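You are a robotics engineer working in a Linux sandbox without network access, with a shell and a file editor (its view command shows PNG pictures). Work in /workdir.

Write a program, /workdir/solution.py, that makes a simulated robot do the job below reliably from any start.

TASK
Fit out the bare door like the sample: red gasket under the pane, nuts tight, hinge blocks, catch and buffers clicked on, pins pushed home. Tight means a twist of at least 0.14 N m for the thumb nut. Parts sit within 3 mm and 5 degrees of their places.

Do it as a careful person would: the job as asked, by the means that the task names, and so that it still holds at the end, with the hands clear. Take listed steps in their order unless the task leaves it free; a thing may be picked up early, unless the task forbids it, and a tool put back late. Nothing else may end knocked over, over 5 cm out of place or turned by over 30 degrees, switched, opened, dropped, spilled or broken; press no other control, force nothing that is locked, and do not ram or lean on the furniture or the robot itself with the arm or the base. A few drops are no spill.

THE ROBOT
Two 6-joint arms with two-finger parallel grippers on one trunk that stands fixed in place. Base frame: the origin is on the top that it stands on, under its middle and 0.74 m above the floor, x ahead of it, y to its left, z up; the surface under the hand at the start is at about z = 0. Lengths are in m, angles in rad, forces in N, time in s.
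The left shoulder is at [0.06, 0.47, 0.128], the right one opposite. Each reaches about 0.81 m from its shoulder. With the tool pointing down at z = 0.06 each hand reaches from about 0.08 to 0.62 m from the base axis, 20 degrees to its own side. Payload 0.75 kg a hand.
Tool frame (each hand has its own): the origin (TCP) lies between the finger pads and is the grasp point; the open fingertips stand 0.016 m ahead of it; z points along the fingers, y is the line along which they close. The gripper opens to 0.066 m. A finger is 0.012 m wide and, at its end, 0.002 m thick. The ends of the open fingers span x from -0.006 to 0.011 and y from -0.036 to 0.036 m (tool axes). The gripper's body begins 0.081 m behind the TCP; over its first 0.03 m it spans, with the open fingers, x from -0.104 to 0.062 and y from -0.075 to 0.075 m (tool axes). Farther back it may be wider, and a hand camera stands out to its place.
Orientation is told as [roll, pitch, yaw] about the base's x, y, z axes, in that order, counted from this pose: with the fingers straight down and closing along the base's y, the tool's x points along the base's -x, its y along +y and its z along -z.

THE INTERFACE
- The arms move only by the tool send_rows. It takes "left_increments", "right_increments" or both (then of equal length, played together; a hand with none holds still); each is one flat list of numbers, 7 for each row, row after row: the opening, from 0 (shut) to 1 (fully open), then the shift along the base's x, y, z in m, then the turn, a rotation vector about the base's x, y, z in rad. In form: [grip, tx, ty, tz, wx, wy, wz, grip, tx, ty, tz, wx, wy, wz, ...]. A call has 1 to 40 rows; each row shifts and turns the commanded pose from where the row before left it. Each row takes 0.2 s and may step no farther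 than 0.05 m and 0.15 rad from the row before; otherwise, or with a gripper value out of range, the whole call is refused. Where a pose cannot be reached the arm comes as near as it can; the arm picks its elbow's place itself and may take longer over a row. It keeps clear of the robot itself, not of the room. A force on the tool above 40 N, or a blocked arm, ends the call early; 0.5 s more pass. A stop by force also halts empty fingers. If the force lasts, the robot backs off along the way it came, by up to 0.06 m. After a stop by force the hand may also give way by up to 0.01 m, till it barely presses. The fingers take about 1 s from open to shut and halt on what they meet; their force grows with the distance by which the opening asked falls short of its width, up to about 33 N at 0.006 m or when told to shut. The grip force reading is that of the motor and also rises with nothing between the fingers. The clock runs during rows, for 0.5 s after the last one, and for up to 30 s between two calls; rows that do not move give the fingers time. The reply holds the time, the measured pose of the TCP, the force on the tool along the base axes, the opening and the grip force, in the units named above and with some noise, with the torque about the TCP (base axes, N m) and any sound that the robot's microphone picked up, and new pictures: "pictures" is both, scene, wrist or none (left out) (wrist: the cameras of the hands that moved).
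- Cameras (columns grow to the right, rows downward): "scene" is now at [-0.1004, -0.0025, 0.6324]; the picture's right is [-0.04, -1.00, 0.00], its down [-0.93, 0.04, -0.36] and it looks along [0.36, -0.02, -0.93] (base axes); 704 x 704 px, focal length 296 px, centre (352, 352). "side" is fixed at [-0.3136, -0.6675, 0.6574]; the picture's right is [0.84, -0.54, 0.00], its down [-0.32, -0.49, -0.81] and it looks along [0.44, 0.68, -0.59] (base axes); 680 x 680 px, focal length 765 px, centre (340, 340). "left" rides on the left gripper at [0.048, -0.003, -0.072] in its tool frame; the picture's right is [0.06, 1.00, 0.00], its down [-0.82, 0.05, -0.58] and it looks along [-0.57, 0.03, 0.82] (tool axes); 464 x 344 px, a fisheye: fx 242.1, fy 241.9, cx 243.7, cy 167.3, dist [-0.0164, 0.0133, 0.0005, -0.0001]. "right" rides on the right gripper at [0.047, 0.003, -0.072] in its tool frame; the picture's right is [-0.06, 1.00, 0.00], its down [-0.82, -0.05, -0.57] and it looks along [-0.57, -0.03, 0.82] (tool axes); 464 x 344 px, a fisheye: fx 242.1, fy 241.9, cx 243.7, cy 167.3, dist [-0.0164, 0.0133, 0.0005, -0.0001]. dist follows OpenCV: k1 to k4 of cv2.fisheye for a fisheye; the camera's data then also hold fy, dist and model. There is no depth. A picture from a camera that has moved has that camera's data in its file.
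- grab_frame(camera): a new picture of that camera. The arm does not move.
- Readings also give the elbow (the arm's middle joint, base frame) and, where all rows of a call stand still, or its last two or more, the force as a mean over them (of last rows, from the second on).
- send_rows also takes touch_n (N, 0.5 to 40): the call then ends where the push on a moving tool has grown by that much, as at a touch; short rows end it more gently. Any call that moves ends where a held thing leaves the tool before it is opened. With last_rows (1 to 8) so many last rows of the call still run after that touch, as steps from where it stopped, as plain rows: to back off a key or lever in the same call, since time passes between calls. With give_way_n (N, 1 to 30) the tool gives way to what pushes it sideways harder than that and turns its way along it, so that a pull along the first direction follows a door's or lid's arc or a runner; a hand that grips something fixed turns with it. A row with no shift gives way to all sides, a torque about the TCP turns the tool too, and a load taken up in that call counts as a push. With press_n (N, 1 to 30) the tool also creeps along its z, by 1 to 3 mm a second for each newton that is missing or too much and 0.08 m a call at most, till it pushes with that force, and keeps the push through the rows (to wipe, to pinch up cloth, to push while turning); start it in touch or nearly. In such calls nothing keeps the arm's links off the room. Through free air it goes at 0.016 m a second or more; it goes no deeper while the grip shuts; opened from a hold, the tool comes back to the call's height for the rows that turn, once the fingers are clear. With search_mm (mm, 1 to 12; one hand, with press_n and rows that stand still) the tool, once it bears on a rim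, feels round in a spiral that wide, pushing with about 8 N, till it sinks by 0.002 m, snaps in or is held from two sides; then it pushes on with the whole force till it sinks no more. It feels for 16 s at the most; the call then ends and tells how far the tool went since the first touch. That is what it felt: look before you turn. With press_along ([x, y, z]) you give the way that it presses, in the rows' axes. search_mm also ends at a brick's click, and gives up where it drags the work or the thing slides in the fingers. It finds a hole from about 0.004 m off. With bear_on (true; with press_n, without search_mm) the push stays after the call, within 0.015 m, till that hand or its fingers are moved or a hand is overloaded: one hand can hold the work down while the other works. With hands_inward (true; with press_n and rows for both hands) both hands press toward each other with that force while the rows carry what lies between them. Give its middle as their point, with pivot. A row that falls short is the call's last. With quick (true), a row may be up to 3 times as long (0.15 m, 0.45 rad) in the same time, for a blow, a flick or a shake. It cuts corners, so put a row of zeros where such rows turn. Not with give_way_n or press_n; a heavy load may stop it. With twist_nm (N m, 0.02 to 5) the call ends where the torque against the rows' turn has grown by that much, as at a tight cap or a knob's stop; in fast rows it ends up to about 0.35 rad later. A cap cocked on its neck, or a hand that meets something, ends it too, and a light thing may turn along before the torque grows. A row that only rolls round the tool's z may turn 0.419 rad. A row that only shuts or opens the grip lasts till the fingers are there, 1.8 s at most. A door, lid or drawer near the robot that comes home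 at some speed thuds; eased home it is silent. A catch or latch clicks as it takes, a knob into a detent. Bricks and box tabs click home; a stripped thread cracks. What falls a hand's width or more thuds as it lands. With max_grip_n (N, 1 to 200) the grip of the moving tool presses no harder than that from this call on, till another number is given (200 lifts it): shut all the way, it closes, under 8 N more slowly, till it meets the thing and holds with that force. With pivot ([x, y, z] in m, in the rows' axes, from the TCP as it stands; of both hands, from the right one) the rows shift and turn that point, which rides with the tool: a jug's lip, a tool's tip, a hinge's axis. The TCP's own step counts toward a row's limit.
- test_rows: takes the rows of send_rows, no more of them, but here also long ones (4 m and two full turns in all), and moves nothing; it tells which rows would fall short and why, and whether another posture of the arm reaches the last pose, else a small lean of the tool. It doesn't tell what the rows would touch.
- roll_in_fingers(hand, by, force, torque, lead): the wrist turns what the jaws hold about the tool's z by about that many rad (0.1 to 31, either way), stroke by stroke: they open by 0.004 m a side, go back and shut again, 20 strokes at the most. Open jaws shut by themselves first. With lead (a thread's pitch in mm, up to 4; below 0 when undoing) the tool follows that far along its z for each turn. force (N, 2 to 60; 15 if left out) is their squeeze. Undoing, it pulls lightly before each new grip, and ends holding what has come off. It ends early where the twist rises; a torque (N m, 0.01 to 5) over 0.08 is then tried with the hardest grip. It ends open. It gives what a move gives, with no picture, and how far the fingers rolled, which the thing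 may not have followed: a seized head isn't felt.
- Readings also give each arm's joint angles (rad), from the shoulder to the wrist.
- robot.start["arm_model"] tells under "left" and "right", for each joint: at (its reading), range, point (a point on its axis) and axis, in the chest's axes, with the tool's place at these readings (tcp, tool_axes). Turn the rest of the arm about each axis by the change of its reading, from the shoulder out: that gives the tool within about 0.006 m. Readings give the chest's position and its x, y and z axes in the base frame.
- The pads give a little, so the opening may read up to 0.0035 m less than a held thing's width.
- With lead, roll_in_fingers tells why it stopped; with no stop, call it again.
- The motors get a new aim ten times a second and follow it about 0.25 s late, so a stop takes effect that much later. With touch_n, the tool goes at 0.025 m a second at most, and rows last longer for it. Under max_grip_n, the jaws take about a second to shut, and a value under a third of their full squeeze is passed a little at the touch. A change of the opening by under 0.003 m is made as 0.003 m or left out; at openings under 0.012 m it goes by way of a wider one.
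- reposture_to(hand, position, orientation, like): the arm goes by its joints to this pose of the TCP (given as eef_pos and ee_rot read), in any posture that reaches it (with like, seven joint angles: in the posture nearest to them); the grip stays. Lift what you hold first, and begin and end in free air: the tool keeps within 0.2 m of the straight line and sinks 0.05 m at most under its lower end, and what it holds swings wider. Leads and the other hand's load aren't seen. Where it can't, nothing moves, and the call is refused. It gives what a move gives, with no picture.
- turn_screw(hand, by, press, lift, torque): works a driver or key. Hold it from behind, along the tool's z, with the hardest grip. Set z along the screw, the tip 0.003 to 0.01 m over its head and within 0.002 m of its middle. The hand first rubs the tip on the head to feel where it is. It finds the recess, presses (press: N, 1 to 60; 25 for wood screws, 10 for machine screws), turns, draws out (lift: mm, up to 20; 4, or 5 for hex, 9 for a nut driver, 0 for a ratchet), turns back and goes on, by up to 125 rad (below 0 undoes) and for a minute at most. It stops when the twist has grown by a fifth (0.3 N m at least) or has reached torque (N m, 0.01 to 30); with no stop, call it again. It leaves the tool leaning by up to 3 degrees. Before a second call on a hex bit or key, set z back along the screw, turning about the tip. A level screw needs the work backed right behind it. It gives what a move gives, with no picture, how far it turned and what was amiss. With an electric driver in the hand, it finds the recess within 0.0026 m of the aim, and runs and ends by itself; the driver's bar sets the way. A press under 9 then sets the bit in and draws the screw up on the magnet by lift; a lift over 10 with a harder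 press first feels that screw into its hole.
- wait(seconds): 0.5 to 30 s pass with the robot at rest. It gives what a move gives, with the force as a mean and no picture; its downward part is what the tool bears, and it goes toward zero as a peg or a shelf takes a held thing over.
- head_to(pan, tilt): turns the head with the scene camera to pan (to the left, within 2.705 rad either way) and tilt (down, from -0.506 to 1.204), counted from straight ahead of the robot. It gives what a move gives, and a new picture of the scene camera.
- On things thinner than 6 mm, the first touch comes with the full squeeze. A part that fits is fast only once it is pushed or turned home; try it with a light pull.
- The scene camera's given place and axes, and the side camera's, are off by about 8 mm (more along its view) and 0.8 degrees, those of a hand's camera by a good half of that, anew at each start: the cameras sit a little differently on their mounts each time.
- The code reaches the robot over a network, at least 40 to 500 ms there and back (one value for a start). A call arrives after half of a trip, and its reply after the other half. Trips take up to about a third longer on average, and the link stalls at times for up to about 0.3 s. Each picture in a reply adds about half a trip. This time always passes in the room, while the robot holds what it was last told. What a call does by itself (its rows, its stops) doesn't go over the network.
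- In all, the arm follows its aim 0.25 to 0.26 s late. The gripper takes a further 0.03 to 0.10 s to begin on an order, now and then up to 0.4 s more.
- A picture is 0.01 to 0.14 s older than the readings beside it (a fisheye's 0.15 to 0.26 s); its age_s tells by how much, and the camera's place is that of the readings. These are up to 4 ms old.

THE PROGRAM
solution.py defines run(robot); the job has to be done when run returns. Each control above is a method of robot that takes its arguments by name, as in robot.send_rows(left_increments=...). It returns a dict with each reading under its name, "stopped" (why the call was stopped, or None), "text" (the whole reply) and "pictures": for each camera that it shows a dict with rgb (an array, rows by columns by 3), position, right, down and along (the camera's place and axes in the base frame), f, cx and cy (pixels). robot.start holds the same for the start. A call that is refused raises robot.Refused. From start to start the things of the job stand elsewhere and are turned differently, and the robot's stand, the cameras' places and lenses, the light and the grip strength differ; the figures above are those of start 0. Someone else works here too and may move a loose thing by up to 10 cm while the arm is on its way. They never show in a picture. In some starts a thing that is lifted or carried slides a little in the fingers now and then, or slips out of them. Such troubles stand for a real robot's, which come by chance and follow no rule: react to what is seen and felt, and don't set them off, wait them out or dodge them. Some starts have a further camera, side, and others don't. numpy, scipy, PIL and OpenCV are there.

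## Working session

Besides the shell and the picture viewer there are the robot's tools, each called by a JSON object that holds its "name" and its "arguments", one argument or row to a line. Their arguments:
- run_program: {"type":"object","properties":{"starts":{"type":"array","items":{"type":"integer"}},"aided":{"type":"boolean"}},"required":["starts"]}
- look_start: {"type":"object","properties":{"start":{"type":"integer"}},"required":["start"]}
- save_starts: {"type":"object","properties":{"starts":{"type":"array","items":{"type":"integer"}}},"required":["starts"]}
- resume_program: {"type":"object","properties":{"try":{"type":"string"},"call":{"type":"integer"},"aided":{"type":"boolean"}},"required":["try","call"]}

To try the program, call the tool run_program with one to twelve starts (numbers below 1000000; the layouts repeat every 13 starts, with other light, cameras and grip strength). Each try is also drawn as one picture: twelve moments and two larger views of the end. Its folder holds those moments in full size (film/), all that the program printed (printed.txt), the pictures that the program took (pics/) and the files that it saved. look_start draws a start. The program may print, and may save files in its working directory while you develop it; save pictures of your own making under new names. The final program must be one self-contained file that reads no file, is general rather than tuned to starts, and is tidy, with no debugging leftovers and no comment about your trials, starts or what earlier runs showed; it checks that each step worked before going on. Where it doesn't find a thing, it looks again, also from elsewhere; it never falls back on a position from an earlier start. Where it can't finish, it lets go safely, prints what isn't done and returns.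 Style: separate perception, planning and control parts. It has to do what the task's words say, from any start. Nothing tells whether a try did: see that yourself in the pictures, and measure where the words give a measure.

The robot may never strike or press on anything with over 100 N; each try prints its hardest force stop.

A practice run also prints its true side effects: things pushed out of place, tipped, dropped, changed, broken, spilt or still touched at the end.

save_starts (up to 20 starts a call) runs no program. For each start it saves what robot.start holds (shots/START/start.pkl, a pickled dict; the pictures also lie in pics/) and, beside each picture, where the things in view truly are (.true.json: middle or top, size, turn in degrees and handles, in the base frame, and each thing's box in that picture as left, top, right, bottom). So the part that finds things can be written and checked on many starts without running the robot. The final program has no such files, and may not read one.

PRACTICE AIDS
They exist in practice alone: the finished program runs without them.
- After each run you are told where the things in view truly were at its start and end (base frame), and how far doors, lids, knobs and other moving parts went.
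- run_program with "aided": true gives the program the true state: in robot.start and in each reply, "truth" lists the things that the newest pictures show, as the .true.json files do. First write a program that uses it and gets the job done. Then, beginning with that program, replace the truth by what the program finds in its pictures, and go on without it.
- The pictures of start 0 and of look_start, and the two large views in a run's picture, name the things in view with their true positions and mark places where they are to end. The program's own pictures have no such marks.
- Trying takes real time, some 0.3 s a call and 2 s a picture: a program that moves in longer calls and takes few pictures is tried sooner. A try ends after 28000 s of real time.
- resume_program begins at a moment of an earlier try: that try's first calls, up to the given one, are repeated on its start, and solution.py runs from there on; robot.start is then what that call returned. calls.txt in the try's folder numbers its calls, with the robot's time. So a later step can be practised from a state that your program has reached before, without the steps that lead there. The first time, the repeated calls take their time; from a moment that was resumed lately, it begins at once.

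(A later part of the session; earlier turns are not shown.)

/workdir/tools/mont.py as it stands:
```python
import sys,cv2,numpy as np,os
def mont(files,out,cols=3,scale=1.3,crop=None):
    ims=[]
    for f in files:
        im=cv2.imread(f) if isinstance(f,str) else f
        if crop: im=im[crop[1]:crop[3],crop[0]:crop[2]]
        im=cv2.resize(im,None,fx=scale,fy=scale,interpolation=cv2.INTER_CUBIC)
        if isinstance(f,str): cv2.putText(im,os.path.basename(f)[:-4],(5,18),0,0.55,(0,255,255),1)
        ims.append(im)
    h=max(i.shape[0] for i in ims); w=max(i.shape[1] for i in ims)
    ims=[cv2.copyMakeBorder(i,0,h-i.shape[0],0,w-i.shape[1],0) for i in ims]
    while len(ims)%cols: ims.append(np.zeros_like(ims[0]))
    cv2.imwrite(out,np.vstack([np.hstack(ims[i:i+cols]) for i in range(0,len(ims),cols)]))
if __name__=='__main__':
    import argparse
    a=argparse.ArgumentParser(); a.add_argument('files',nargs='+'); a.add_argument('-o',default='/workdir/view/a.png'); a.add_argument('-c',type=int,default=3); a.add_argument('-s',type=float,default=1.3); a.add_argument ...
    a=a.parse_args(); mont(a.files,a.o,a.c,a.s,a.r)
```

{"name": "run_program", "arguments": {
  "starts": [42,43,45,46,53,65,67,70,73,74,75,76],
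  "aided": true
}}

```text
start 42: the program ran to its end; ended at 577 s after 326 calls; force stops 0; side effects: none; picture: runs/021_start42/film.png
truly, at the start (base frame, m): bare housing door middle [0.185, 0.094, 0.016], turned -100.0 degrees; window gasket middle [0.264, 0.327, 0.018], turned -85.0 degrees; laser window pane middle [0.347, 0.334, 0.019], turned -85.0 degrees; glazing bar middle [0.012, 0.209, 0.004], turned -78.0 degrees; glazing bar middle [0.094, 0.311, 0.004], turned -113.0 degrees; hinge pin middle [0.355, -0.178, 0.02], turned 89.0 degrees; hinge pin middle [0.394, -0.192, 0.02], turned 77.0 degrees; thumb nut middle [-0.01, -0.096, 0.007], turned -108.0 degrees; thumb nut middle [0.047, -0.098, 0.007], turned -75.0 degrees; thumb nut middle [0.028, -0.145, 0.007], turned -57.0 degrees; thumb nut middle [0.059, -0.224, 0.007], turned -106.0 degrees; hinge block middle [0.261, -0.12, 0.016], turned -86.0 degrees; hinge block middle [0.102, -0.114, 0.016], turned -78.0 degrees; magnetic catch middle [0.153, -0.221, 0.009], turned -93.0 degrees; rubber buffer middle [0.139, -0.09, 0.009], turned -57.0 degrees; rubber buffer middle [0.082, -0.181, 0.009], turned -92.0 degrees
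truly, at the end (base frame, m): bare housing door middle [0.182, 0.093, 0.016], turned -100.0 degrees; window gasket middle [0.182, 0.093, 0.004], turned -100.0 degrees; laser window pane middle [0.182, 0.093, 0.009], turned -100.0 degrees; glazing bar middle [0.152, 0.098, 0.016], turned -100.0 degrees; glazing bar middle [0.212, 0.088, 0.016], turned -100.0 degrees; hinge pin middle [0.251, 0.182, 0.026], turned -10.0 degrees; hinge pin middle [0.216, -0.013, 0.026], turned -10.0 degrees; thumb nut middle [-0.01, -0.096, 0.007], turned -108.0 degrees; thumb nut middle [0.047, -0.098, 0.007], turned -75.0 degrees; thumb nut middle [0.028, -0.145, 0.007], turned -57.0 degrees; thumb nut middle [0.059, -0.224, 0.007], turned -106.0 degrees; hinge block middle [0.216, -0.012, 0.018], turned -100.0 degrees; hinge block middle [0.251, 0.181, 0.018], turned 80.0 degrees; magnetic catch middle [0.153, -0.221, 0.009], turned -93.0 degrees; rubber buffer middle [0.139, -0.09, 0.009], turned -57.0 degrees; rubber buffer middle [0.082, -0.181, 0.009], turned -92.0 degrees
The hinge pin at (80, 52) mm on the door: the hinge pin is out of the right hand's reach.

start 43: the program ran to its end; ended at 649 s after 304 calls; force stops 0; side effects: none; picture: runs/021_start43/film.png
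truly, at the start (base frame, m): bare housing door middle [0.151, 0.055, 0.016], turned -98.0 degrees; window gasket middle [0.231, 0.344, 0.018], turned -115.0 degrees; laser window pane middle [0.307, 0.308, 0.019], turned -115.0 degrees; glazing bar middle [0.014, 0.3, 0.004], turned -120.0 degrees; glazing bar middle [0.092, 0.283, 0.004], turned -99.0 degrees; hinge pin middle [0.335, -0.18, 0.02], turned 64.0 degrees; hinge pin middle [0.364, -0.209, 0.02], turned 52.0 degrees; thumb nut middle [0.007, -0.105, 0.007], turned -89.0 degrees; thumb nut middle [0.053, -0.116, 0.007], turned -79.0 degrees; thumb nut middle [-0.002, -0.158, 0.007], turned -116.0 degrees; thumb nut middle [-0.007, -0.321, 0.007], turned -84.0 degrees; hinge block middle [0.293, -0.094, 0.016], turned -91.0 degrees; hinge block middle [0.191, -0.191, 0.016], turned -103.0 degrees; magnetic catch middle [0.149, -0.247, 0.009], turned -112.0 degrees; rubber buffer middle [0.033, -0.067, 0.009], turned -82.0 degrees; rubber buffer middle [0.076, -0.221, 0.009], turned -125.0 degrees
truly, at the end (base frame, m): bare housing door middle [0.147, 0.055, 0.016], turned -98.0 degrees; window gasket middle [0.148, 0.055, 0.004], turned -98.0 degrees; laser window pane middle [0.147, 0.056, 0.009], turned -98.0 degrees; glazing bar middle [0.116, 0.059, 0.016], turned -98.0 degrees; glazing bar middle [0.178, 0.051, 0.016], turned -98.0 degrees; hinge pin middle [0.186, -0.05, 0.026], turned -8.0 degrees; hinge pin middle [0.212, 0.146, 0.026], turned 173.0 degrees; thumb nut middle [0.007, -0.105, 0.007], turned -89.0 degrees; thumb nut middle [0.053, -0.116, 0.007], turned -79.0 degrees; thumb nut middle [-0.002, -0.158, 0.007], turned -116.0 degrees; thumb nut middle [-0.007, -0.321, 0.007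], turned -84.0 degrees; hinge block middle [0.186, -0.049, 0.018], turned -98.0 degrees; hinge block middle [0.212, 0.145, 0.018], turned 83.0 degrees; magnetic catch middle [0.149, -0.247, 0.009], turned -112.0 degrees; rubber buffer middle [0.033, -0.067, 0.009], turned -82.0 degrees; rubber buffer middle [0.076, -0.221, 0.009], turned -125.0 degrees

start 45: the program ran to its end; ended at 583 s after 335 calls; force stops 0; side effects: none; picture: runs/021_start45/film.png
truly, at the start (base frame, m): bare housing door middle [0.199, 0.06, 0.016], turned -112.0 degrees; window gasket middle [0.289, 0.321, 0.018], turned -97.0 degrees; laser window pane middle [0.373, 0.311, 0.019], turned -97.0 degrees; glazing bar middle [0.007, 0.197, 0.004], turned -94.0 degrees; glazing bar middle [0.154, 0.271, 0.004], turned -101.0 degrees; hinge pin middle [0.349, -0.175, 0.02], turned 87.0 degrees; hinge pin middle [0.387, -0.191, 0.02], turned 75.0 degrees; thumb nut middle [-0.018, -0.175, 0.007], turned -96.0 degrees; thumb nut middle [0.052, -0.199, 0.007], turned -105.0 degrees; thumb nut middle [0.042, -0.257, 0.007], turned -116.0 degrees; thumb nut middle [-0.003, -0.351, 0.007], turned -76.0 degrees; hinge block middle [0.27, -0.173, 0.016], turned -120.0 degrees; hinge block middle [0.149, -0.12, 0.016], turned -125.0 degrees; magnetic catch middle [0.144, -0.255, 0.009], turned -77.0 degrees; rubber buffer middle [0.161, -0.181, 0.009], turned -102.0 degrees; rubber buffer middle [0.207, -0.184, 0.009], turned -120.0 degrees
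truly, at the end (base frame, m): bare housing door middle [0.195, 0.063, 0.016], turned -109.0 degrees; window gasket middle [0.195, 0.063, 0.004], turned -109.0 degrees; laser window pane middle [0.195, 0.062, 0.009], turned -109.0 degrees; glazing bar middle [0.166, 0.073, 0.016], turned -109.0 degrees; glazing bar middle [0.224, 0.052, 0.016], turned -109.0 degrees; hinge pin middle [0.276, 0.139, 0.026], turned -19.0 degrees; hinge pin middle [0.211, -0.048, 0.026], turned -20.0 degrees; thumb nut middle [-0.018, -0.175, 0.007], turned -96.0 degrees; thumb nut middle [0.052, -0.199, 0.007], turned -105.0 degrees; thumb nut middle [0.042, -0.257, 0.007], turned -116.0 degrees; thumb nut middle [-0.003, -0.351, 0.007], turned -76.0 degrees; hinge block middle [0.276, 0.138, 0.018], turned 71.0 degrees; hinge block middle [0.211, -0.047, 0.018], turned -110.0 degrees; magnetic catch middle [0.144, -0.255, 0.009], turned -77.0 degrees; rubber buffer middle [0.161, -0.181, 0.009], turned -102.0 degrees; rubber buffer middle [0.207, -0.184, 0.009], turned -120.0 degrees

start 46: the program ran to its end; ended at 588 s after 344 calls; force stops 0; side effects: none; picture: runs/021_start46/film.png
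truly, at the start (base frame, m): bare housing door middle [0.217, 0.053, 0.016], turned -79.0 degrees; window gasket middle [0.211, 0.304, 0.018], turned -79.0 degrees; laser window pane middle [0.293, 0.32, 0.019], turned -79.0 degrees; glazing bar middle [0.005, 0.224, 0.004], turned -88.0 degrees; glazing bar middle [0.046, 0.191, 0.004], turned -92.0 degrees; hinge pin middle [0.284, -0.216, 0.02], turned 107.0 degrees; hinge pin middle [0.325, -0.218, 0.02], turned 95.0 degrees; thumb nut middle [0.02, -0.096, 0.007], turned -90.0 degrees; thumb nut middle [0.061, -0.215, 0.007], turned -86.0 degrees; thumb nut middle [-0.017, -0.194, 0.007], turned -90.0 degrees; thumb nut middle [0.057, -0.268, 0.007], turned -93.0 degrees; hinge block middle [0.171, -0.15, 0.016], turned -99.0 degrees; hinge block middle [0.134, -0.157, 0.016], turned -99.0 degrees; magnetic catch middle [0.203, -0.335, 0.009], turned -111.0 degrees; rubber buffer middle [0.058, -0.15, 0.009], turned -94.0 degrees; rubber buffer middle [0.139, -0.246, 0.009], turned -118.0 degrees
truly, at the end (base frame, m): bare housing door middle [0.21, 0.048, 0.016], turned -80.0 degrees; window gasket middle [0.21, 0.048, 0.004], turned -80.0 degrees; laser window pane middle [0.211, 0.048, 0.009], turned -80.0 degrees; glazing bar middle [0.18, 0.043, 0.016], turned -80.0 degrees; glazing bar middle [0.241, 0.052, 0.016], turned -80.0 degrees; hinge pin middle [0.244, 0.154, 0.026], turned 10.0 degrees; hinge pin middle [0.279, -0.041, 0.026], turned -169.0 degrees; thumb nut middle [0.02, -0.096, 0.007], turned -90.0 degrees; thumb nut middle [0.061, -0.215, 0.007], turned -86.0 degrees; thumb nut middle [-0.017, -0.194, 0.007], turned -90.0 degrees; thumb nut middle [0.057, -0.268, 0.007], turned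 -93.0 degrees; hinge block middle [0.279, -0.04, 0.018], turned -79.0 degrees; hinge block middle [0.245, 0.153, 0.018], turned -80.0 degrees; magnetic catch middle [0.203, -0.335, 0.009], turned -111.0 degrees; rubber buffer middle [0.058, -0.15, 0.009], turned -94.0 degrees; rubber buffer middle [0.139, -0.246, 0.009], turned -118.0 degrees

start 53: the program ran to its end; ended at 744 s after 461 calls; force stops 0; side effects: none; picture: runs/021_start53/film.png
truly, at the start (base frame, m): bare housing door middle [0.194, 0.075, 0.016], turned -111.0 degrees; window gasket middle [0.233, 0.345, 0.018], turned -91.0 degrees; laser window pane middle [0.317, 0.343, 0.019], turned -91.0 degrees; glazing bar middle [0.01, 0.279, 0.004], turned -107.0 degrees; glazing bar middle [0.124, 0.333, 0.004], turned -63.0 degrees; hinge pin middle [0.248, -0.2, 0.02], turned 70.0 degrees; hinge pin middle [0.28, -0.226, 0.02], turned 58.0 degrees; thumb nut middle [0.047, -0.167, 0.007], turned -96.0 degrees; thumb nut middle [0.049, -0.08, 0.007], turned -113.0 degrees; thumb nut middle [0.041, -0.209, 0.007], turned -115.0 degrees; thumb nut middle [0.028, -0.311, 0.007], turned -110.0 degrees; hinge block middle [0.236, -0.096, 0.016], turned -83.0 degrees; hinge block middle [0.153, -0.207, 0.016], turned -87.0 degrees; magnetic catch middle [0.149, -0.34, 0.009], turned -97.0 degrees; rubber buffer middle [0.105, -0.095, 0.009], turned -55.0 degrees; rubber buffer middle [0.092, -0.222, 0.009], turned -83.0 degrees
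truly, at the end (base frame, m): bare housing door middle [0.194, 0.075, 0.016], turned -111.0 degrees; window gasket middle [0.194, 0.075, 0.004], turned -111.0 degrees; laser window pane middle [0.193, 0.076, 0.009], turned -111.0 degrees; glazing bar middle [0.223, 0.063, 0.016], turned -111.0 degrees; glazing bar middle [0.137, 0.397, 0.004], turned -63.0 degrees; hinge pin middle [0.248, -0.2, 0.02], turned 70.0 degrees; hinge pin middle [0.28, -0.226, 0.02], turned 58.0 degrees; thumb nut middle [0.047, -0.167, 0.007], turned -96.0 degrees; thumb nut middle [0.049, -0.08, 0.007], turned -113.0 degrees; thumb nut middle [0.041, -0.209, 0.007], turned -115.0 degrees; thumb nut middle [0.028, -0.311, 0.007], turned -110.0 degrees; hinge block middle [0.236, -0.096, 0.016], turned -83.0 degrees; hinge block middle [0.153, -0.207, 0.016], turned -87.0 degrees; magnetic catch middle [0.149, -0.34, 0.009], turned -97.0 degrees; rubber buffer middle [0.105, -0.095, 0.009], turned -55.0 degrees; rubber buffer middle [0.092, -0.222, 0.009], turned -83.0 degrees
The glazing bar at (0, -31) mm on the door: the glazing bar is not where it was seen.
The glazing bar at (0, -31) mm on the door: no loose glazing bar is to be found.
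The glazing bar at (0, -31) mm on the door: no loose glazing bar is to be found.
The glazing bar at (0, -31) mm on the door: no loose glazing bar is to be found.
The glazing bar at (0, -31) mm on the door: no loose glazing bar is to be found.
The glazing bar at (0, -31) mm on the door: no loose glazing bar is to be found.
The glazing bar at (0, -31) mm on the door: no loose glazing bar is to be found.
The glazing bar at (0, -31) mm on the door: no loose glazing bar is to be found.
The glazing bar at (0, -31) mm on the door: no loose glazing bar is to be found.
The glazing bar at (0, -31) mm on the door: no loose glazing bar is to be found.
The glazing bar at (0, -31) mm on the door: no loose glazing bar is to be found.
The glazing bar at (0, -31) mm on the door: no loose glazing bar is to be found.
The glazing bar at (0, -31) mm on the door: no loose glazing bar is to be found.
The glazing bar at (0, -31) mm on the door: no loose glazing bar is to be found.

start 65: the program ran to its end; ended at 644 s after 344 calls; force stops 0; side effects: none; picture: runs/021_start65/film.png
truly, at the start (base frame, m): bare housing door middle [0.207, -0.029, 0.016], turned -96.0 degrees; window gasket middle [0.308, 0.232, 0.018], turned -62.0 degrees; laser window pane middle [0.382, 0.272, 0.019], turned -62.0 degrees; glazing bar middle [0.019, 0.29, 0.004], turned -99.0 degrees; glazing bar middle [0.138, 0.234, 0.004], turned -97.0 degrees; hinge pin middle [0.297, -0.264, 0.02], turned 106.0 degrees; hinge pin middle [0.339, -0.267, 0.02], turned 94.0 degrees; thumb nut middle [-0.011, -0.111, 0.007], turned -58.0 degrees; thumb nut middle [0.054, -0.254, 0.007], turned -83.0 degrees; thumb nut middle [0.057, -0.203, 0.007], turned -127.0 degrees; thumb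 nut middle [-0.004, -0.26, 0.007], turned -123.0 degrees; hinge block middle [0.061, -0.106, 0.016], turned -89.0 degrees; hinge block middle [0.161, -0.287, 0.016], turned -116.0 degrees; magnetic catch middle [0.141, -0.368, 0.009], turned -59.0 degrees; rubber buffer middle [0.126, -0.227, 0.009], turned -89.0 degrees; rubber buffer middle [0.102, -0.271, 0.009], turned -64.0 degrees
truly, at the end (base frame, m): bare housing door middle [0.197, -0.03, 0.016], turned -97.0 degrees; window gasket middle [0.197, -0.03, 0.004], turned -97.0 degrees; laser window pane middle [0.197, -0.031, 0.009], turned -97.0 degrees; glazing bar middle [0.166, -0.027, 0.016], turned -97.0 degrees; glazing bar middle [0.228, -0.033, 0.016], turned -96.0 degrees; hinge pin middle [0.238, -0.134, 0.026], turned -7.0 degrees; hinge pin middle [0.26, 0.062, 0.026], turned 174.0 degrees; thumb nut middle [-0.011, -0.111, 0.007], turned -58.0 degrees; thumb nut middle [0.054, -0.254, 0.007], turned -83.0 degrees; thumb nut middle [0.057, -0.203, 0.007], turned -127.0 degrees; thumb nut middle [-0.004, -0.26, 0.007], turned -123.0 degrees; hinge block middle [0.238, -0.134, 0.018], turned -97.0 degrees; hinge block middle [0.26, 0.061, 0.018], turned -96.0 degrees; magnetic catch middle [0.141, -0.368, 0.009], turned -59.0 degrees; rubber buffer middle [0.126, -0.227, 0.009], turned -89.0 degrees; rubber buffer middle [0.102, -0.271, 0.009], turned -64.0 degrees
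The hinge pin at (80, 52) mm on the door: it does not go in.

start 67: the program ran to its end; ended at 711 s after 372 calls; force stops 0; side effects: none; picture: runs/021_start67/film.png
truly, at the start (base frame, m): bare housing door middle [0.177, 0.019, 0.016], turned -71.0 degrees; window gasket middle [0.174, 0.273, 0.018], turned -97.0 degrees; laser window pane middle [0.257, 0.262, 0.019], turned -97.0 degrees; glazing bar middle [0.005, 0.163, 0.004], turned -100.0 degrees; glazing bar middle [0.092, 0.256, 0.004], turned -95.0 degrees; hinge pin middle [0.291, -0.256, 0.02], turned 118.0 degrees; hinge pin middle [0.332, -0.25, 0.02], turned 106.0 degrees; thumb nut middle [0.03, -0.164, 0.007], turned -88.0 degrees; thumb nut middle [0.003, -0.247, 0.007], turned -105.0 degrees; thumb nut middle [0.06, -0.219, 0.007], turned -75.0 degrees; thumb nut middle [-0.013, -0.293, 0.007], turned -64.0 degrees; hinge block middle [0.202, -0.168, 0.016], turned -113.0 degrees; hinge block middle [0.216, -0.302, 0.016], turned -86.0 degrees; magnetic catch middle [0.169, -0.273, 0.009], turned -75.0 degrees; rubber buffer middle [0.018, -0.079, 0.009], turned -99.0 degrees; rubber buffer middle [0.122, -0.178, 0.009], turned -109.0 degrees
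truly, at the end (base frame, m): bare housing door middle [0.169, 0.006, 0.016], turned -78.0 degrees; window gasket middle [0.169, 0.005, 0.004], turned -78.0 degrees; laser window pane middle [0.169, 0.005, 0.009], turned -78.0 degrees; glazing bar middle [0.199, 0.011, 0.016], turned -78.0 degrees; glazing bar middle [0.139, -0.002, 0.016], turned -78.0 degrees; hinge pin middle [0.199, 0.113, 0.026], turned -168.0 degrees; hinge pin middle [0.24, -0.08, 0.026], turned 12.0 degrees; thumb nut middle [0.03, -0.164, 0.007], turned -88.0 degrees; thumb nut middle [0.003, -0.247, 0.007], turned -105.0 degrees; thumb nut middle [0.06, -0.219, 0.007], turned -75.0 degrees; thumb nut middle [-0.013, -0.293, 0.007], turned -64.0 degrees; hinge block middle [0.199, 0.112, 0.018], turned -78.0 degrees; hinge block middle [0.24, -0.08, 0.018], turned -78.0 degrees; magnetic catch middle [0.169, -0.273, 0.009], turned -75.0 degrees; rubber buffer middle [0.018, -0.079, 0.009], turned -99.0 degrees; rubber buffer middle [0.122, -0.178, 0.009], turned -109.0 degrees
The hinge pin at (80, 52) mm on the door: it does not go in.

start 70: the program ran to its end; ended at 767 s after 456 calls; force stops 0; side effects: none; picture: runs/021_start70/film.png
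truly, at the start (base frame, m): bare housing door middle [0.158, -0.026, 0.016], turned -102.0 degrees; window gasket middle [0.163, 0.233, 0.018], turned -89.0 degrees; laser window pane middle [0.247, 0.234, 0.019], turned -89.0 degrees; glazing bar middle [-0.01, 0.268, 0.004], turned -103.0 degrees; glazing bar middle [0.066, 0.194, 0.004], turned -116.0 degrees; hinge pin middle [0.239, -0.252, 0.02], turned 99.0 degrees; hinge pin middle [0.279, -0.259, 0.02], turned 87.0 degrees; thumb nut middle [0.027, -0.113, 0.007], turned -99.0 degrees; thumb nut middle [0.01, -0.215, 0.007], turned -74.0 degrees; thumb nut middle [0.046, -0.283, 0.007], turned -98.0 degrees; thumb nut middle [0.044, -0.34, 0.007], turned -54.0 degrees; hinge block middle [0.137, -0.194, 0.016], turned -62.0 degrees; hinge block middle [0.185, -0.303, 0.016], turned -100.0 degrees; magnetic catch middle [0.149, -0.367, 0.009], turned -80.0 degrees; rubber buffer middle [0.052, -0.194, 0.009], turned -73.0 degrees; rubber buffer middle [0.039, -0.149, 0.009], turned -84.0 degrees
truly, at the end (base frame, m): bare housing door middle [0.155, -0.026, 0.016], turned -102.0 degrees; window gasket middle [0.155, -0.026, 0.004], turned -102.0 degrees; laser window pane middle [0.154, -0.026, 0.009], turned -102.0 degrees; glazing bar middle [0.124, -0.019, 0.016], turned -102.0 degrees; glazing bar middle [0.186, -0.033, 0.016], turned -102.0 degrees; hinge pin middle [0.226, 0.06, 0.026], turned 168.0 degrees; hinge pin middle [0.185, -0.134, 0.026], turned -11.0 degrees; thumb nut middle [0.027, -0.113, 0.007], turned -99.0 degrees; thumb nut middle [0.01, -0.215, 0.007], turned -74.0 degrees; thumb nut middle [0.046, -0.283, 0.007], turned -98.0 degrees; thumb nut middle [0.044, -0.34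, 0.007], turned -54.0 degrees; hinge block middle [0.186, -0.133, 0.018], turned -102.0 degrees; hinge block middle [0.226, 0.059, 0.018], turned -102.0 degrees; magnetic catch middle [0.149, -0.367, 0.009], turned -80.0 degrees; rubber buffer middle [0.052, -0.194, 0.009], turned -73.0 degrees; rubber buffer middle [0.039, -0.149, 0.009], turned -84.0 degrees
The pane at (0, 0) mm on the door: it does not go in.
The pane at (0, 0) mm on the door: it does not go in.
The hinge pin at (80, 52) mm on the door: it does not go in.

start 73: the program ran to its end; ended at 719 s after 360 calls; force stops 0; side effects: none; picture: runs/021_start73/film.png
truly, at the start (base frame, m): bare housing door middle [0.201, 0.033, 0.016], turned -122.0 degrees; window gasket middle [0.194, 0.303, 0.018], turned -108.0 degrees; laser window pane middle [0.273, 0.277, 0.019], turned -108.0 degrees; glazing bar middle [0.01, 0.211, 0.004], turned -107.0 degrees; glazing bar middle [0.077, 0.305, 0.004], turned -102.0 degrees; hinge pin middle [0.258, -0.259, 0.02], turned 86.0 degrees; hinge pin middle [0.296, -0.276, 0.02], turned 74.0 degrees; thumb nut middle [0.022, -0.103, 0.007], turned -103.0 degrees; thumb nut middle [0.119, -0.151, 0.007], turned -70.0 degrees; thumb nut middle [0.033, -0.255, 0.007], turned -81.0 degrees; thumb nut middle [0.016, -0.294, 0.007], turned -91.0 degrees; hinge block middle [0.153, -0.22, 0.016], turned -57.0 degrees; hinge block middle [0.171, -0.275, 0.016], turned -67.0 degrees; magnetic catch middle [0.183, -0.348, 0.009], turned -64.0 degrees; rubber buffer middle [0.192, -0.171, 0.009], turned -74.0 degrees; rubber buffer middle [-0.017, -0.18, 0.009], turned -113.0 degrees
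truly, at the end (base frame, m): bare housing door middle [0.196, 0.033, 0.016], turned -119.0 degrees; window gasket middle [0.196, 0.034, 0.004], turned -119.0 degrees; laser window pane middle [0.196, 0.034, 0.009], turned -119.0 degrees; glazing bar middle [0.223, 0.018, 0.016], turned -119.0 degrees; glazing bar middle [0.169, 0.049, 0.016], turned -119.0 degrees; hinge pin middle [0.193, -0.078, 0.026], turned -30.0 degrees; hinge pin middle [0.29, 0.094, 0.026], turned 150.0 degrees; thumb nut middle [0.022, -0.103, 0.007], turned -103.0 degrees; thumb nut middle [0.119, -0.151, 0.007], turned -70.0 degrees; thumb nut middle [0.033, -0.255, 0.007], turned -81.0 degrees; thumb nut middle [0.016, -0.294, 0.007], turned -91.0 degrees; hinge block middle [0.194, -0.078, 0.018], turned -119.0 degrees; hinge block middle [0.289, 0.093, 0.018], turned 60.0 degrees; magnetic catch middle [0.183, -0.348, 0.009], turned -64.0 degrees; rubber buffer middle [0.192, -0.171, 0.009], turned -74.0 degrees; rubber buffer middle [-0.017, -0.18, 0.009], turned -113.0 degrees
The hinge pin at (80, 52) mm on the door: it does not go in.

start 74: the program ran to its end; ended at 660 s after 370 calls; force stops 0; side effects: none; picture: runs/021_start74/film.png
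truly, at the start (base frame, m): bare housing door middle [0.194, 0.028, 0.016], turned -82.0 degrees; window gasket middle [0.218, 0.357, 0.018], turned -97.0 degrees; laser window pane middle [0.302, 0.347, 0.019], turned -97.0 degrees; glazing bar middle [-0.017, 0.337, 0.004], turned -96.0 degrees; glazing bar middle [0.068, 0.259, 0.004], turned -60.0 degrees; hinge pin middle [0.277, -0.197, 0.02], turned 89.0 degrees; hinge pin middle [0.315, -0.211, 0.02], turned 77.0 degrees; thumb nut middle [0.043, -0.085, 0.007], turned -72.0 degrees; thumb nut middle [0.029, -0.158, 0.007], turned -73.0 degrees; thumb nut middle [0.008, -0.213, 0.007], turned -117.0 degrees; thumb nut middle [0.032, -0.255, 0.007], turned -84.0 degrees; hinge block middle [0.147, -0.147, 0.016], turned -105.0 degrees; hinge block middle [0.173, -0.195, 0.016], turned -98.0 degrees; magnetic catch middle [0.263, -0.339, 0.009], turned -59.0 degrees; rubber buffer middle [-0.005, -0.091, 0.009], turned -122.0 degrees; rubber buffer middle [0.091, -0.156, 0.009], turned -101.0 degrees
truly, at the end (base frame, m): bare housing door middle [0.189, 0.025, 0.016], turned -84.0 degrees; window gasket middle [0.188, 0.024, 0.004], turned -84.0 degrees; laser window pane middle [0.188, 0.024, 0.009], turned -84.0 degrees; glazing bar middle [0.22, 0.028, 0.016], turned 95.0 degrees; glazing bar middle [0.158, 0.022, 0.016], turned -84.0 degrees; hinge pin middle [0.25, -0.069, 0.026], turned 5.0 degrees; hinge pin middle [0.231, 0.128, 0.026], turned 5.0 degrees; thumb nut middle [0.043, -0.085, 0.007], turned -72.0 degrees; thumb nut middle [0.029, -0.158, 0.007], turned -73.0 degrees; thumb nut middle [0.008, -0.213, 0.007], turned -117.0 degrees; thumb nut middle [0.032, -0.255, 0.007], turned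 -84.0 degrees; hinge block middle [0.231, 0.127, 0.018], turned -85.0 degrees; hinge block middle [0.25, -0.068, 0.018], turned -85.0 degrees; magnetic catch middle [0.263, -0.339, 0.009], turned -59.0 degrees; rubber buffer middle [-0.005, -0.091, 0.009], turned -122.0 degrees; rubber buffer middle [0.091, -0.156, 0.009], turned -101.0 degrees

start 75: the program ran to its end; ended at 628 s after 372 calls; force stops 7, the hardest at 60 N; side effects: none; picture: runs/021_start75/film.png
truly, at the start (base frame, m): bare housing door middle [0.184, 0.044, 0.016], turned -115.0 degrees; window gasket middle [0.205, 0.355, 0.018], turned -83.0 degrees; laser window pane middle [0.288, 0.366, 0.019], turned -83.0 degrees; glazing bar middle [-0.008, 0.319, 0.004], turned -92.0 degrees; glazing bar middle [0.083, 0.285, 0.004], turned -50.0 degrees; hinge pin middle [0.246, -0.182, 0.02], turned 123.0 degrees; hinge pin middle [0.286, -0.173, 0.02], turned 111.0 degrees; thumb nut middle [0.038, -0.145, 0.007], turned -95.0 degrees; thumb nut middle [0.006, -0.191, 0.007], turned -92.0 degrees; thumb nut middle [0.055, -0.247, 0.007], turned -55.0 degrees; thumb nut middle [0.029, -0.291, 0.007], turned -106.0 degrees; hinge block middle [0.177, -0.163, 0.016], turned -85.0 degrees; hinge block middle [0.163, -0.227, 0.016], turned -112.0 degrees; magnetic catch middle [0.275, -0.313, 0.009], turned -65.0 degrees; rubber buffer middle [-0.004, -0.121, 0.009], turned -57.0 degrees; rubber buffer middle [0.116, -0.158, 0.009], turned -114.0 degrees
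truly, at the end (base frame, m): bare housing door middle [0.199, 0.263, 0.027], turned -78.0 degrees; window gasket middle [0.199, 0.264, 0.015], turned -78.0 degrees; laser window pane middle [0.198, 0.263, 0.02], turned -79.0 degrees; glazing bar middle [0.168, 0.256, 0.027], turned -79.0 degrees; glazing bar middle [0.229, 0.269, 0.027], turned -79.0 degrees; hinge pin middle [0.269, 0.176, 0.029], turned 36.0 degrees; hinge pin middle [0.232, 0.361, 0.046], turned 7.0 degrees; thumb nut middle [0.038, -0.145, 0.007], turned -95.0 degrees; thumb nut middle [0.006, -0.191, 0.007], turned -92.0 degrees; thumb nut middle [0.055, -0.247, 0.007], turned -55.0 degrees; thumb nut middle [0.029, -0.291, 0.007], turned -106.0 degrees; hinge block middle [0.269, 0.177, 0.021], turned -79.0 degrees; hinge block middle [0.23, 0.369, 0.039], turned 101.0 degrees; magnetic catch middle [0.275, -0.313, 0.009], turned -65.0 degrees; rubber buffer middle [-0.004, -0.121, 0.009], turned -57.0 degrees; rubber buffer middle [0.116, -0.158, 0.009], turned -114.0 degrees
The hinge pin at (80, 52) mm on the door: the left hand was stopped: stopped in row 9 (left hand): the force on the tool passed its limit at 44 N (the readings are from after the stop); the commanded pose is now the measured one.
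The hinge pin at (80, 52) mm on the door: it cannot be looked at.
The hinge pin at (80, 52) mm on the door: the right hand was stopped: stopped in row 4 (right hand): the force on the tool passed its limit at 60 N (the readings are from after the stop); the commanded pose is now the measured one.
The hinge pin at (80, 52) mm on the door: the right hand was stopped: stopped in row 2 (right hand): the force on the tool passed its limit at 48 N (the readings are from after the stop); the commanded pose is now the measured one.
The hinge pin at (80, 52) mm on the door: the right hand was stopped: stopped in row 6 (right hand): the force on the tool passed its limit at 40 N (the readings are from after the stop); the commanded pose is now the measured one.
The hinge pin at (80, 52) mm on the door: the right hand was stopped: stopped in row 4 (right hand): the force on the tool passed its limit at 40 N (the readings are from after the stop); the commanded pose is now the measured one.
The hinge pin at (80, 52) mm on the door: the right hand falls short.
The hinge pin at (80, 52) mm on the door: the right hand was stopped: stopped in row 3 (right hand): the force on the tool passed its limit at 40 N (the readings are from after the stop); the commanded pose is now the measured one.
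The hinge pin at (80, 52) mm on the door: the right hand falls short.
The hinge pin at (80, 52) mm on the door: the right hand was stopped: stopped in row 1 (right hand): the force on the tool passed its limit at 40 N (the readings are from after the stop); the commanded pose is now the measured one.
The hinge pin at (80, 52) mm on the door: the right hand was stopped: stopped in row 9 (right hand): the arm was blocked (forearm on the robot's body); the commanded pose is now the measured one.
The hinge pin at (80, 52) mm on the door: the right hand falls short.
The hinge pin at (80, 52) mm on the door: the right hand was stopped: stopped in row 6 (right hand): the arm was blocked (hand on something outside); the commanded pose is now the measured one.
The hinge pin at (80, 52) mm on the door: the right hand was stopped: stopped in row 6 (right hand): the arm was blocked (hand on something outside); the commanded pose is now the measured one.

start 76: the program ran to its end; ended at 564 s after 295 calls; force stops 0; side effects: none; picture: runs/021_start76/film.png
truly, at the start (base frame, m): bare housing door middle [0.166, 0.041, 0.016], turned -73.0 degrees; window gasket middle [0.195, 0.307, 0.018], turned -61.0 degrees; laser window pane middle [0.269, 0.348, 0.019], turned -61.0 degrees; glazing bar middle [-0.008, 0.219, 0.004], turned -86.0 degrees; glazing bar middle [0.051, 0.32, 0.004], turned -106.0 degrees; hinge pin middle [0.247, -0.197, 0.02], turned 106.0 degrees; hinge pin middle [0.288, -0.2, 0.02], turned 94.0 degrees; thumb nut middle [-0.016, -0.152, 0.007], turned -109.0 degrees; thumb nut middle [0.049, -0.13, 0.007], turned -111.0 degrees; thumb nut middle [0.027, -0.219, 0.007], turned -93.0 degrees; thumb nut middle [-0.012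, -0.25, 0.007], turned -73.0 degrees; hinge block middle [0.132, -0.176, 0.016], turned -104.0 degrees; hinge block middle [0.185, -0.136, 0.016], turned -116.0 degrees; magnetic catch middle [0.036, -0.313, 0.009], turned -65.0 degrees; rubber buffer middle [0.177, -0.2, 0.009], turned -124.0 degrees; rubber buffer middle [0.078, -0.186, 0.009], turned -74.0 degrees
truly, at the end (base frame, m): bare housing door middle [0.162, 0.035, 0.016], turned -76.0 degrees; window gasket middle [0.162, 0.034, 0.004], turned -76.0 degrees; laser window pane middle [0.161, 0.035, 0.009], turned -76.0 degrees; glazing bar middle [0.132, 0.026, 0.016], turned -76.0 degrees; glazing bar middle [0.192, 0.042, 0.016], turned -76.0 degrees; hinge pin middle [0.236, -0.048, 0.026], turned -166.0 degrees; hinge pin middle [0.188, 0.143, 0.026], turned -166.0 degrees; thumb nut middle [-0.016, -0.152, 0.007], turned -109.0 degrees; thumb nut middle [0.049, -0.13, 0.007], turned -111.0 degrees; thumb nut middle [0.027, -0.219, 0.007], turned -93.0 degrees; thumb nut middle [-0.012, -0.25, 0.007], turned -73.0 degrees; hinge block middle [0.189, 0.142, 0.018], turned -76.0 degrees; hinge block middle [0.236, -0.048, 0.018], turned -76.0 degrees; magnetic catch middle [0.036, -0.313, 0.009], turned -65.0 degrees; rubber buffer middle [0.177, -0.2, 0.009], turned -124.0 degrees; rubber buffer middle [0.078, -0.186, 0.009], turned -74.0 degrees
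```

```bash
cd /workdir; grep -n "TAKE\|TROUBLE\|PLACE" runs/021_start53/notes.txt | head -20; awk '/TAKE/{n++} n==4' runs/021_start53/notes.txt | head -40 | cut -c1-220; cat tools/pics.py tools/lg.py
```

```text
24:[41 92s] TAKE left gasket [ 231.7  346.3   16.0]
33:[50 107s] PLACE left gasket at (0, 0) mm on the door
45:[60 124s] TAKE left pane [ 315.7  344.5   16.0]
54:[69 136s] PLACE left pane at (0, 0) mm on the door
65:[78 152s] TAKE left glazing bar [   9.3  280.1    0.0]
74:[87 163s] PLACE left glazing bar at (0, 31) mm on the door
86:[98 181s] TAKE left glazing bar [ 125.2  331.1    0.0]
94:[110 194s] TROUBLE the glazing bar is not where it was seen
95:[137 237s] TROUBLE no loose glazing bar is to be found
96:[164 280s] TROUBLE no loose glazing bar is to be found
97:[191 322s] TROUBLE no loose glazing bar is to be found
98:[218 365s] TROUBLE no loose glazing bar is to be found
100:[245 408s] TROUBLE no loose glazing bar is to be found
101:[272 450s] TROUBLE no loose glazing bar is to be found
102:[299 492s] TROUBLE no loose glazing bar is to be found
103:[326 534s] TROUBLE no loose glazing bar is to be found
105:[353 576s] TROUBLE no loose glazing bar is to be found
106:[380 618s] TROUBLE no loose glazing bar is to be found
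108:[407 660s] TROUBLE no loose glazing bar is to be found
109:[434 702s] TROUBLE no loose glazing bar is to be found
[98 181s] TAKE left glazing bar [ 125.2  331.1    0.0]
[100 185s]   tilt sur 1 share 0.86 142/148 17/28 142/148 0/28 | sur 4 share 0.98 148/148 20/28 148/148 28/28 [ -6.4  -0.9 -19.9 -16.3 -33.9  -4.0]
[100 185s]   locate glazing bar mat sur 1 share 0.87 138/148 0/28 140/148 28/28 [-1.7  3.1  0.0  0.0  0.0 -5.8]
[103 185s]   grasp turn 180 lean 0.0 at -14 0 crowd 0.00 1
[104 187s]   tilt NONE | NONE 
[104 187s]   locate glazing bar mat NONE [ 0.0  0.0  0.0  0.0  0.0  0.0]
[108 190s]   tilt NONE | NONE 
[108 190s]   locate glazing bar mat NONE [ 0.0  0.0  0.0  0.0  0.0  0.0]
[110 194s] TROUBLE the glazing bar is not where it was seen
[137 237s] TROUBLE no loose glazing bar is to be found
[164 280s] TROUBLE no loose glazing bar is to be found
[191 322s] TROUBLE no loose glazing bar is to be found
[218 365s] TROUBLE no loose glazing bar is to be found
[232 387s]   tilt sur 2 share 0.40 0/11 148/148 0/39 0/148 0/28 | sur 0 share 0.41 148/148 0/39 0/148 0/26 [ -0.1  -1.5   5.8   9.7 -39.3 -17.1]
[245 408s] TROUBLE no loose glazing bar is to be found
[272 450s] TROUBLE no loose glazing bar is to be found
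[299 492s] TROUBLE no loose glazing bar is to be found
[326 534s] TROUBLE no loose glazing bar is to be found
[340 556s]   tilt sur 3 share 0.40 1/7 148/148 0/39 0/148 0/28 | sur 1 share 0.40 2/11 148/148 0/39 0/148 0/28 [ -1.4  -0.9   6.8   5.8 -36.2 -21.5]
[353 576s] TROUBLE no loose glazing bar is to be found
[380 618s] TROUBLE no loose glazing bar is to be found
[394 640s]   tilt sur 1 share 0.40 0/8 148/148 0/39 0/148 0/27 | sur 1 share 0.40 1/11 148/148 0/39 0/148 0/28 [  2.5  -2.7   4.0   6.1 -47.8  -3.0]
[407 660s] TROUBLE no loose glazing bar is to be found
[434 702s] TROUBLE no loose glazing bar is to be found
[461 744s] TROUBLE no loose glazing bar is to be found
[461 744s] Traceback (most recent call last):
  File "solution.py", line 2295, in run
    job.fit(SEATS[i])
    ~~~~~~~^^^^^^^^^^
  File "solution.py", line 2205, in fit
    raise Trouble(f"the {seat} could not be fitted")
<run_path>.Trouble: the glazing bar at (0, -31) mm on the door could not be fitted

[461 744s] END
from lg import *
from mont import mont
import argparse
a=argparse.ArgumentParser(); a.add_argument('items',nargs='+'); a.add_argument('-c',type=int,default=4); a.add_argument('-s',type=float,default=0.9); a.add_argument('-r',type=int,nargs=4); a.add_argument('-g',type=float,default=0.8)
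a=a.parse_args(); ims=[]
for it in a.items:
    run,sel=it.split(':'); L=load(run.replace('_','_start') if 'start' not in run else run)
    want=set()
    for s in sel.split(','):
        lo,_,hi=s.partition('-'); want|=set(range(int(lo),int(hi or lo)+1))
    for e in L:
        if e['n'] in want:
            for k,v in e['r']['pictures'].items():
                im=cv2.imread(v['file']); im=(255*(im/255.)**a.g).astype(np.uint8)
                if k=='scene': im=im[170:514,120:584]
                if a.r: im=im[a.r[1]:a.r[3],a.r[0]:a.r[2]]
                im=cv2.resize(im,None,fx=a.s,fy=a.s,interpolation=cv2.INTER_CUBIC); cv2.putText(im,f"{run}:{e['n']}",(3,im.shape[0]-5),0,0.5,(0,255,255),1); ims.append(im)
mont(ims,'/workdir/view/a.png',min(a.c,len(ims)),1.0)
import sys,pickle,glob,os; sys.path.insert(0,'/workdir/tools')
from core import *
np.set_printoptions(precision=1,suppress=True,linewidth=220,floatmode='fixed',sign=' ')
def load(run):
    L=[]; f=open(f'/workdir/runs/{run}/log.pkl','rb')
    while True:
        try: L.append(pickle.load(f))
        except (EOFError,pickle.UnpicklingError): break
    files=sorted(glob.glob(f'/workdir/runs/{run}/pics/*.png'),key=lambda p:int(os.path.basename(p).split('_')[0]))
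    by={}
    for p in files: by.setdefault(os.path.basename(p)[:-4].split('_')[1],[]).append(p)
    cnt={}
    for e in L:
        for k,v in e['r']['pictures'].items():
            i=cnt.get(k,0); cnt[k]=i+1
            v['file']=by[k][i] if i<len(by.get(k,[])) else None
    return L
def pic(e,cam):
    v=dict(e['r']['pictures'][cam]); v['rgb']=cv2.imread(v['file'])[...,::-1]; return v
def start_of(L):
    r=dict(L[0]['r']); r['pictures']={k:pic(L[0],k) for k in r['pictures']}; return r
def joints_of(ch,r,h): return ch.solve(read_pose(r,h),np.array(r[h+'_joint angles'])[Chain.MOVING])
def calib_at(L,i,st=None):
    """calibration as it was before call i+1 (after learning from picture i)"""
    C=Calibration(st or start_of(L)); p=L[min(i+1,len(L)-1)]['pre']; C.state=p['state'].copy(); C.covariance=p['cov'].copy(); C.window_open=p['window']; return C
```

```bash
cd /workdir && n=$(grep -n "TROUBLE" runs/021_start75/notes.txt | head -1 | cut -d: -f1); sed -n "$((n-45)),$((n+25))p" runs/021_start75/notes.txt | cut -c1-230
```

```text
[218 373s]   held | NONE  | NONE  w 4.8
[221 376s]   pin at -2.0 [ -2.9   0.2  -0.4  -1.5   8.8 -10.4] F [-0.9  0.4  0.9]
[222 377s]   pin at -1.0 [-0.2 -0.2  0.1 -7.6 -3.9  5.6] F [ 1.4 -1.3  0.1]
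[223 378s]   pin at 4.0 [  2.1   0.4  -0.1  -7.1 -19.8  -1.5] F [ 0.1 -0.2 -0.5]
[224 381s]   shove 7 gone 5.7 [ 1.7  5.4 -3.1] F [  4.9 -13.4  -1.1] helper [-1.8 -6.2 18.4] turn [ -1.2  -2.3 -16.4]
[225 383s]   shove 9 gone 11.5 [ 1.1 12.1 -1.6] F [  2.6 -13.8  -2.2] helper [-2.1 -4.1 19.9] turn [ 2.1  5.2 -2.1]
[226 386s]   shove 11 gone 20.7 [ 4.9 20.5 -0.2] F [  0.8 -18.1  -3.7] helper [-1.0 -2.7 19.0] turn [-4.5 13.8 -7.8]
[228 389s]   door ok sur 4 share 0.94 8/19 66/66 52/52 27/26 [  2.9   4.2  -0.4   0.8   0.3 -26.8]
[228 389s]   held | NONE  | NONE  w 4.8
[228 389s]   pin short [-17.9   0.6  -1.4] True
[233 395s]   behind [ 0.3 -0.1 -0.2  3.4  0.7  4.7] F [ 0.5 -0.1  2.1]
[234 397s]   shove 9 gone 24.3 [ 4.9 24.4 -7.3] F [ 2.0 -7.5 -0.6] helper [-2.2 -3.9 20.4] turn [  7.5  10.9 -12.4]
[235 400s]   shove 13 gone 28.2 [ 1.8 29.9 -2.0] F [ -1.4 -18.3  -6.5] helper [ 0.6 -0.8 17.5] turn [ -7.1  23.8 -40.3]
[242 415s]   door ok sur 4 share 0.94 3/14 69/69 38/38 49/49 [  2.0   3.9  -0.3   0.2   0.9 -22.8]
[244 419s]   door ok sur 1 share 0.98 26/28 29/32 117/117 77/77 [ 0.1  0.0  0.1 -0.2 -2.5 -1.4]
[244 419s]   SEATED shortfall 0.0
[245 428s] TAKE right hinge pin [ 266.7 -177.8   14.0]
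[247 435s]   locate hinge pin wood sur 1 share 0.97 11/11 5/5 16/17 0/1 0/3 3/3 17/18 51/51 1/1 7/7 6/6 53/53 [ -0.1  -0.1   0.0   0.0   0.0 -95.2]
[248 435s]   grasp turn 0 lean 0.0 at 0 0 crowd 0.02 1
[249 444s]   locate hinge pin wood sur 6 share 0.89 5/8 0/3 0/3 10/19 4/4 6/6 4/4 48/48 2/2 12/12 2/2 49/49 [ 1.1 -0.1 -0.0  0.0  0.0  1.1]
[252 447s]   pinch w 4.6
[252 447s]   gripped w 4.6 miss [-0.0  0.2  0.5 -4.3  5.7  8.7] F [-0.8  0.0  3.1]
[253 448s]   held | sur 1 share 1.00 [ -0.0  -0.2  -0.7   0.0 -10.2  -3.0] | sur 0 share 1.00 [  0.9  -0.2  -0.0   0.0 -62.0  -1.0] w 4.6
[254 448s] PLACE right hinge pin at (80, 52) mm on the door
[256 454s]   door ok sur 1 share 0.89 5/7 9/20 44/45 60/60 [-0.8  0.1 -0.0  0.5  0.7  2.6]
[256 454s]   held | NONE  | NONE  w 4.6
[257 455s]   door ok sur 1 share 0.80 10/22 31/34 25/26 [-0.0  0.3 -0.1  0.7  1.1  0.2]
[257 455s]   held | NONE  | NONE  w 4.6
[260 467s]   door ok sur 3 share 0.95 14/16 37/37 57/60 0/1 [ 1.4 -0.8  1.7  0.6 -3.4 -3.3]
[262 471s]   helper miss [ -9.7   5.7   1.8  39.8  28.5 -15.7] F [-4.8  7.2 20.3] joints [ 0.9  0.1  2.3  1.3  0.4 -3.0]
[263 472s]   door ok sur 0 share 0.85 11/22 32/32 19/19 [ 0.0 -0.1 -0.1  0.5  0.0 -0.0]
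[263 472s]   held | NONE  | NONE  w 4.8
[265 474s]   pin at -2.0 [-1.5  0.3  0.7 -0.7  6.1  4.8] F [-2.5  0.2  1.0]
[266 475s]   pin at -1.0 [-1.6  0.1 -0.2 -2.9  5.5 -0.1] F [ 0.6  1.8  1.7]
[267 477s]   pin at 4.0 [-1.5  0.3 -0.3 -0.9  0.5 -8.0] F [ 1.2  3.5 -1.3]
[268 479s]   shove 7 gone 4.7 [-1.3 -4.5 -5.3] F [ 6.2 17.8 -3.8] helper [-3.1  4.7 20.2] turn [-7.9  2.2  0.6]
[269 482s]   shove 9 gone 13.4 [ -4.7 -12.5  -4.5] F [ 4.4 15.1 -4.1] helper [-3.0  5.0 20.7] turn [-24.6  11.3  -1.9]
[270 484s]   shove 11 gone 23.6 [ -8.3 -22.1  -1.0] F [ 5.6 13.8 -7.6] helper [-4.9  7.7 21.1] turn [-21.4  11.1  -0.8]
[272 488s]   door ok sur 0 share 0.90 65/65 6/17 24/25 24/25 [-0.3 -0.0 -0.1  0.5  0.6 -1.5]
[272 488s]   held | NONE  | NONE  w 4.8
[272 488s]   pin short [-16.2   0.7  -2.0] True
[277 494s]   behind [ 0.1  2.1  1.8  7.6 -6.7  2.1] F [-1.5 -4.2  1.0]
[278 496s]   shove 9 gone 15.1 [ -5.4 -14.1  -2.6] F [ 3.3  9.9  1.9] helper [-3.4  4.5 21.4] turn [ 6.7  3.4  0.2]
[279 499s]   shove 13 gone 23.1 [ -8.1 -21.6  -1.3] F [ 6.3 20.1 -5.0] helper [-3.2  3.4 19.7] turn [23.4 -1.5  7.2]
[285 508s]   > send_rows STOP:stopped in row 9 (left hand): the force on the tool passed its limit at 44 N (the readings are from after the stop); the commanded pose is now the measured one stopped in row 9 (left hand): the force 
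[285 508s] TROUBLE the left hand was stopped: stopped in row 9 (left hand): the force on the tool passed its limit at 44 N (the readings are from after the stop); the commanded pose is now the measured one
[289 513s]   door REJECTED NONE [ 0.0  0.0  0.0  0.0  0.0  0.0]
[291 517s]   helper miss [-3.9  4.9  2.0 29.0 22.5 -9.0] F [-2.9 13.5 16.1] joints [ 0.9  0.1  2.3  1.3  0.4 -2.9]
[294 520s]   behind [ 0.7  0.5  0.9  4.4  3.4 -3.6] F [-0.6 -2.8  0.9]
[295 523s]   shove 9 gone 27.8 [ -8.5 -26.6  -7.3] F [ 4.3 13.6 -3.9] helper [-2.2  7.5 13.8] turn [ 4.6 -0.7 -0.7]
[301 539s]   > send_rows  heard: thud
[303 542s]   door REJECTED NONE [ 0.0  0.0  0.0  0.0  0.0  0.0]
[303 542s]   search door 0.09 [ -8.0  60.0   0.0   0.0   0.0 104.7]
[304 546s]   search door 0.10 [  38.0   48.0    0.0    0.0    0.0  279.3]
[306 551s] scene door 0.36235902 [ 258.0  228.0] -171.0
[307 556s]   search door 0.27 [  6.0 -16.0   0.0   0.0   0.0  34.9]
[307 556s]   door ok sur 1 share 0.66 56/59 1/23 25/42 [  3.6   2.3   0.1  -0.4   0.0 -15.0]
[308 559s]   door REJECTED NONE [ 0.0  0.0  0.0  0.0  0.0  0.0]
[308 559s] TROUBLE it cannot be looked at
[310 563s]   > send_rows  right hand out of reach, approached as far as the arm can: row 11 (row 11: joint 2 at its end (1 is at the shoulder); short by 0.025 m and 0.14 rad)
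[311 564s]   > send_rows STOP:stopped in row 4 (right hand): the force on the tool passed its limit at 60 N (the readings are from after the stop); the commanded pose is now the measured one stopped in row 4 (right hand): the forc
[311 564s] TROUBLE the right hand was stopped: stopped in row 4 (right hand): the force on the tool passed its limit at 60 N (the readings are from after the stop); the commanded pose is now the measured one
[315 574s]   > send_rows  right hand out of reach, approached as far as the arm can: row 26 (row 26: the arm would meet the robot's body; short by 0.005 m and 0.017 rad)
[316 574s]   > send_rows  right hand out of reach, approached as far as the arm can: row 1 (row 1: the arm would meet the robot's body; short by 0.004 m and 0.017 rad)
[317 575s]   > send_rows  right hand out of reach, approached as far as the arm can: row 1 (row 1: joint 2, 5 at its end (1 is at the shoulder); short by 0.024 m and 0.14 rad)
[318 576s]   > send_rows STOP:stopped in row 2 (right hand): the force on the tool passed its limit at 48 N (the readings are from after the stop); the commanded pose is now the measured one right hand out of reach, approached as 
[318 576s] TROUBLE the right hand was stopped: stopped in row 2 (right hand): the force on the tool passed its limit at 48 N (the readings are from after the stop); the commanded pose is now the measured one
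[323 580s]   > send_rows STOP:stopped in row 6 (right hand): the force on the tool passed its limit at 40 N (the readings are from after the stop); the commanded pose is now the measured one stopped in row 6 (right hand): the forc
[323 580s] TROUBLE the right hand was stopped: stopped in row 6 (right hand): the force on the tool passed its limit at 40 N (the readings are from after the stop); the commanded pose is now the measured one
[328 584s]   > send_rows  right hand out of reach, approached as far as the arm can: row 3 (row 3: joint 2 at its end (1 is at the shoulder); short by 0.008 m and 0.052 rad)
[329 585s]   > send_rows STOP:stopped in row 4 (right hand): the force on the tool passed its limit at 40 N (the readings are from after the stop); the commanded pose is now the measured one stopped in row 4 (right hand): the forc
```

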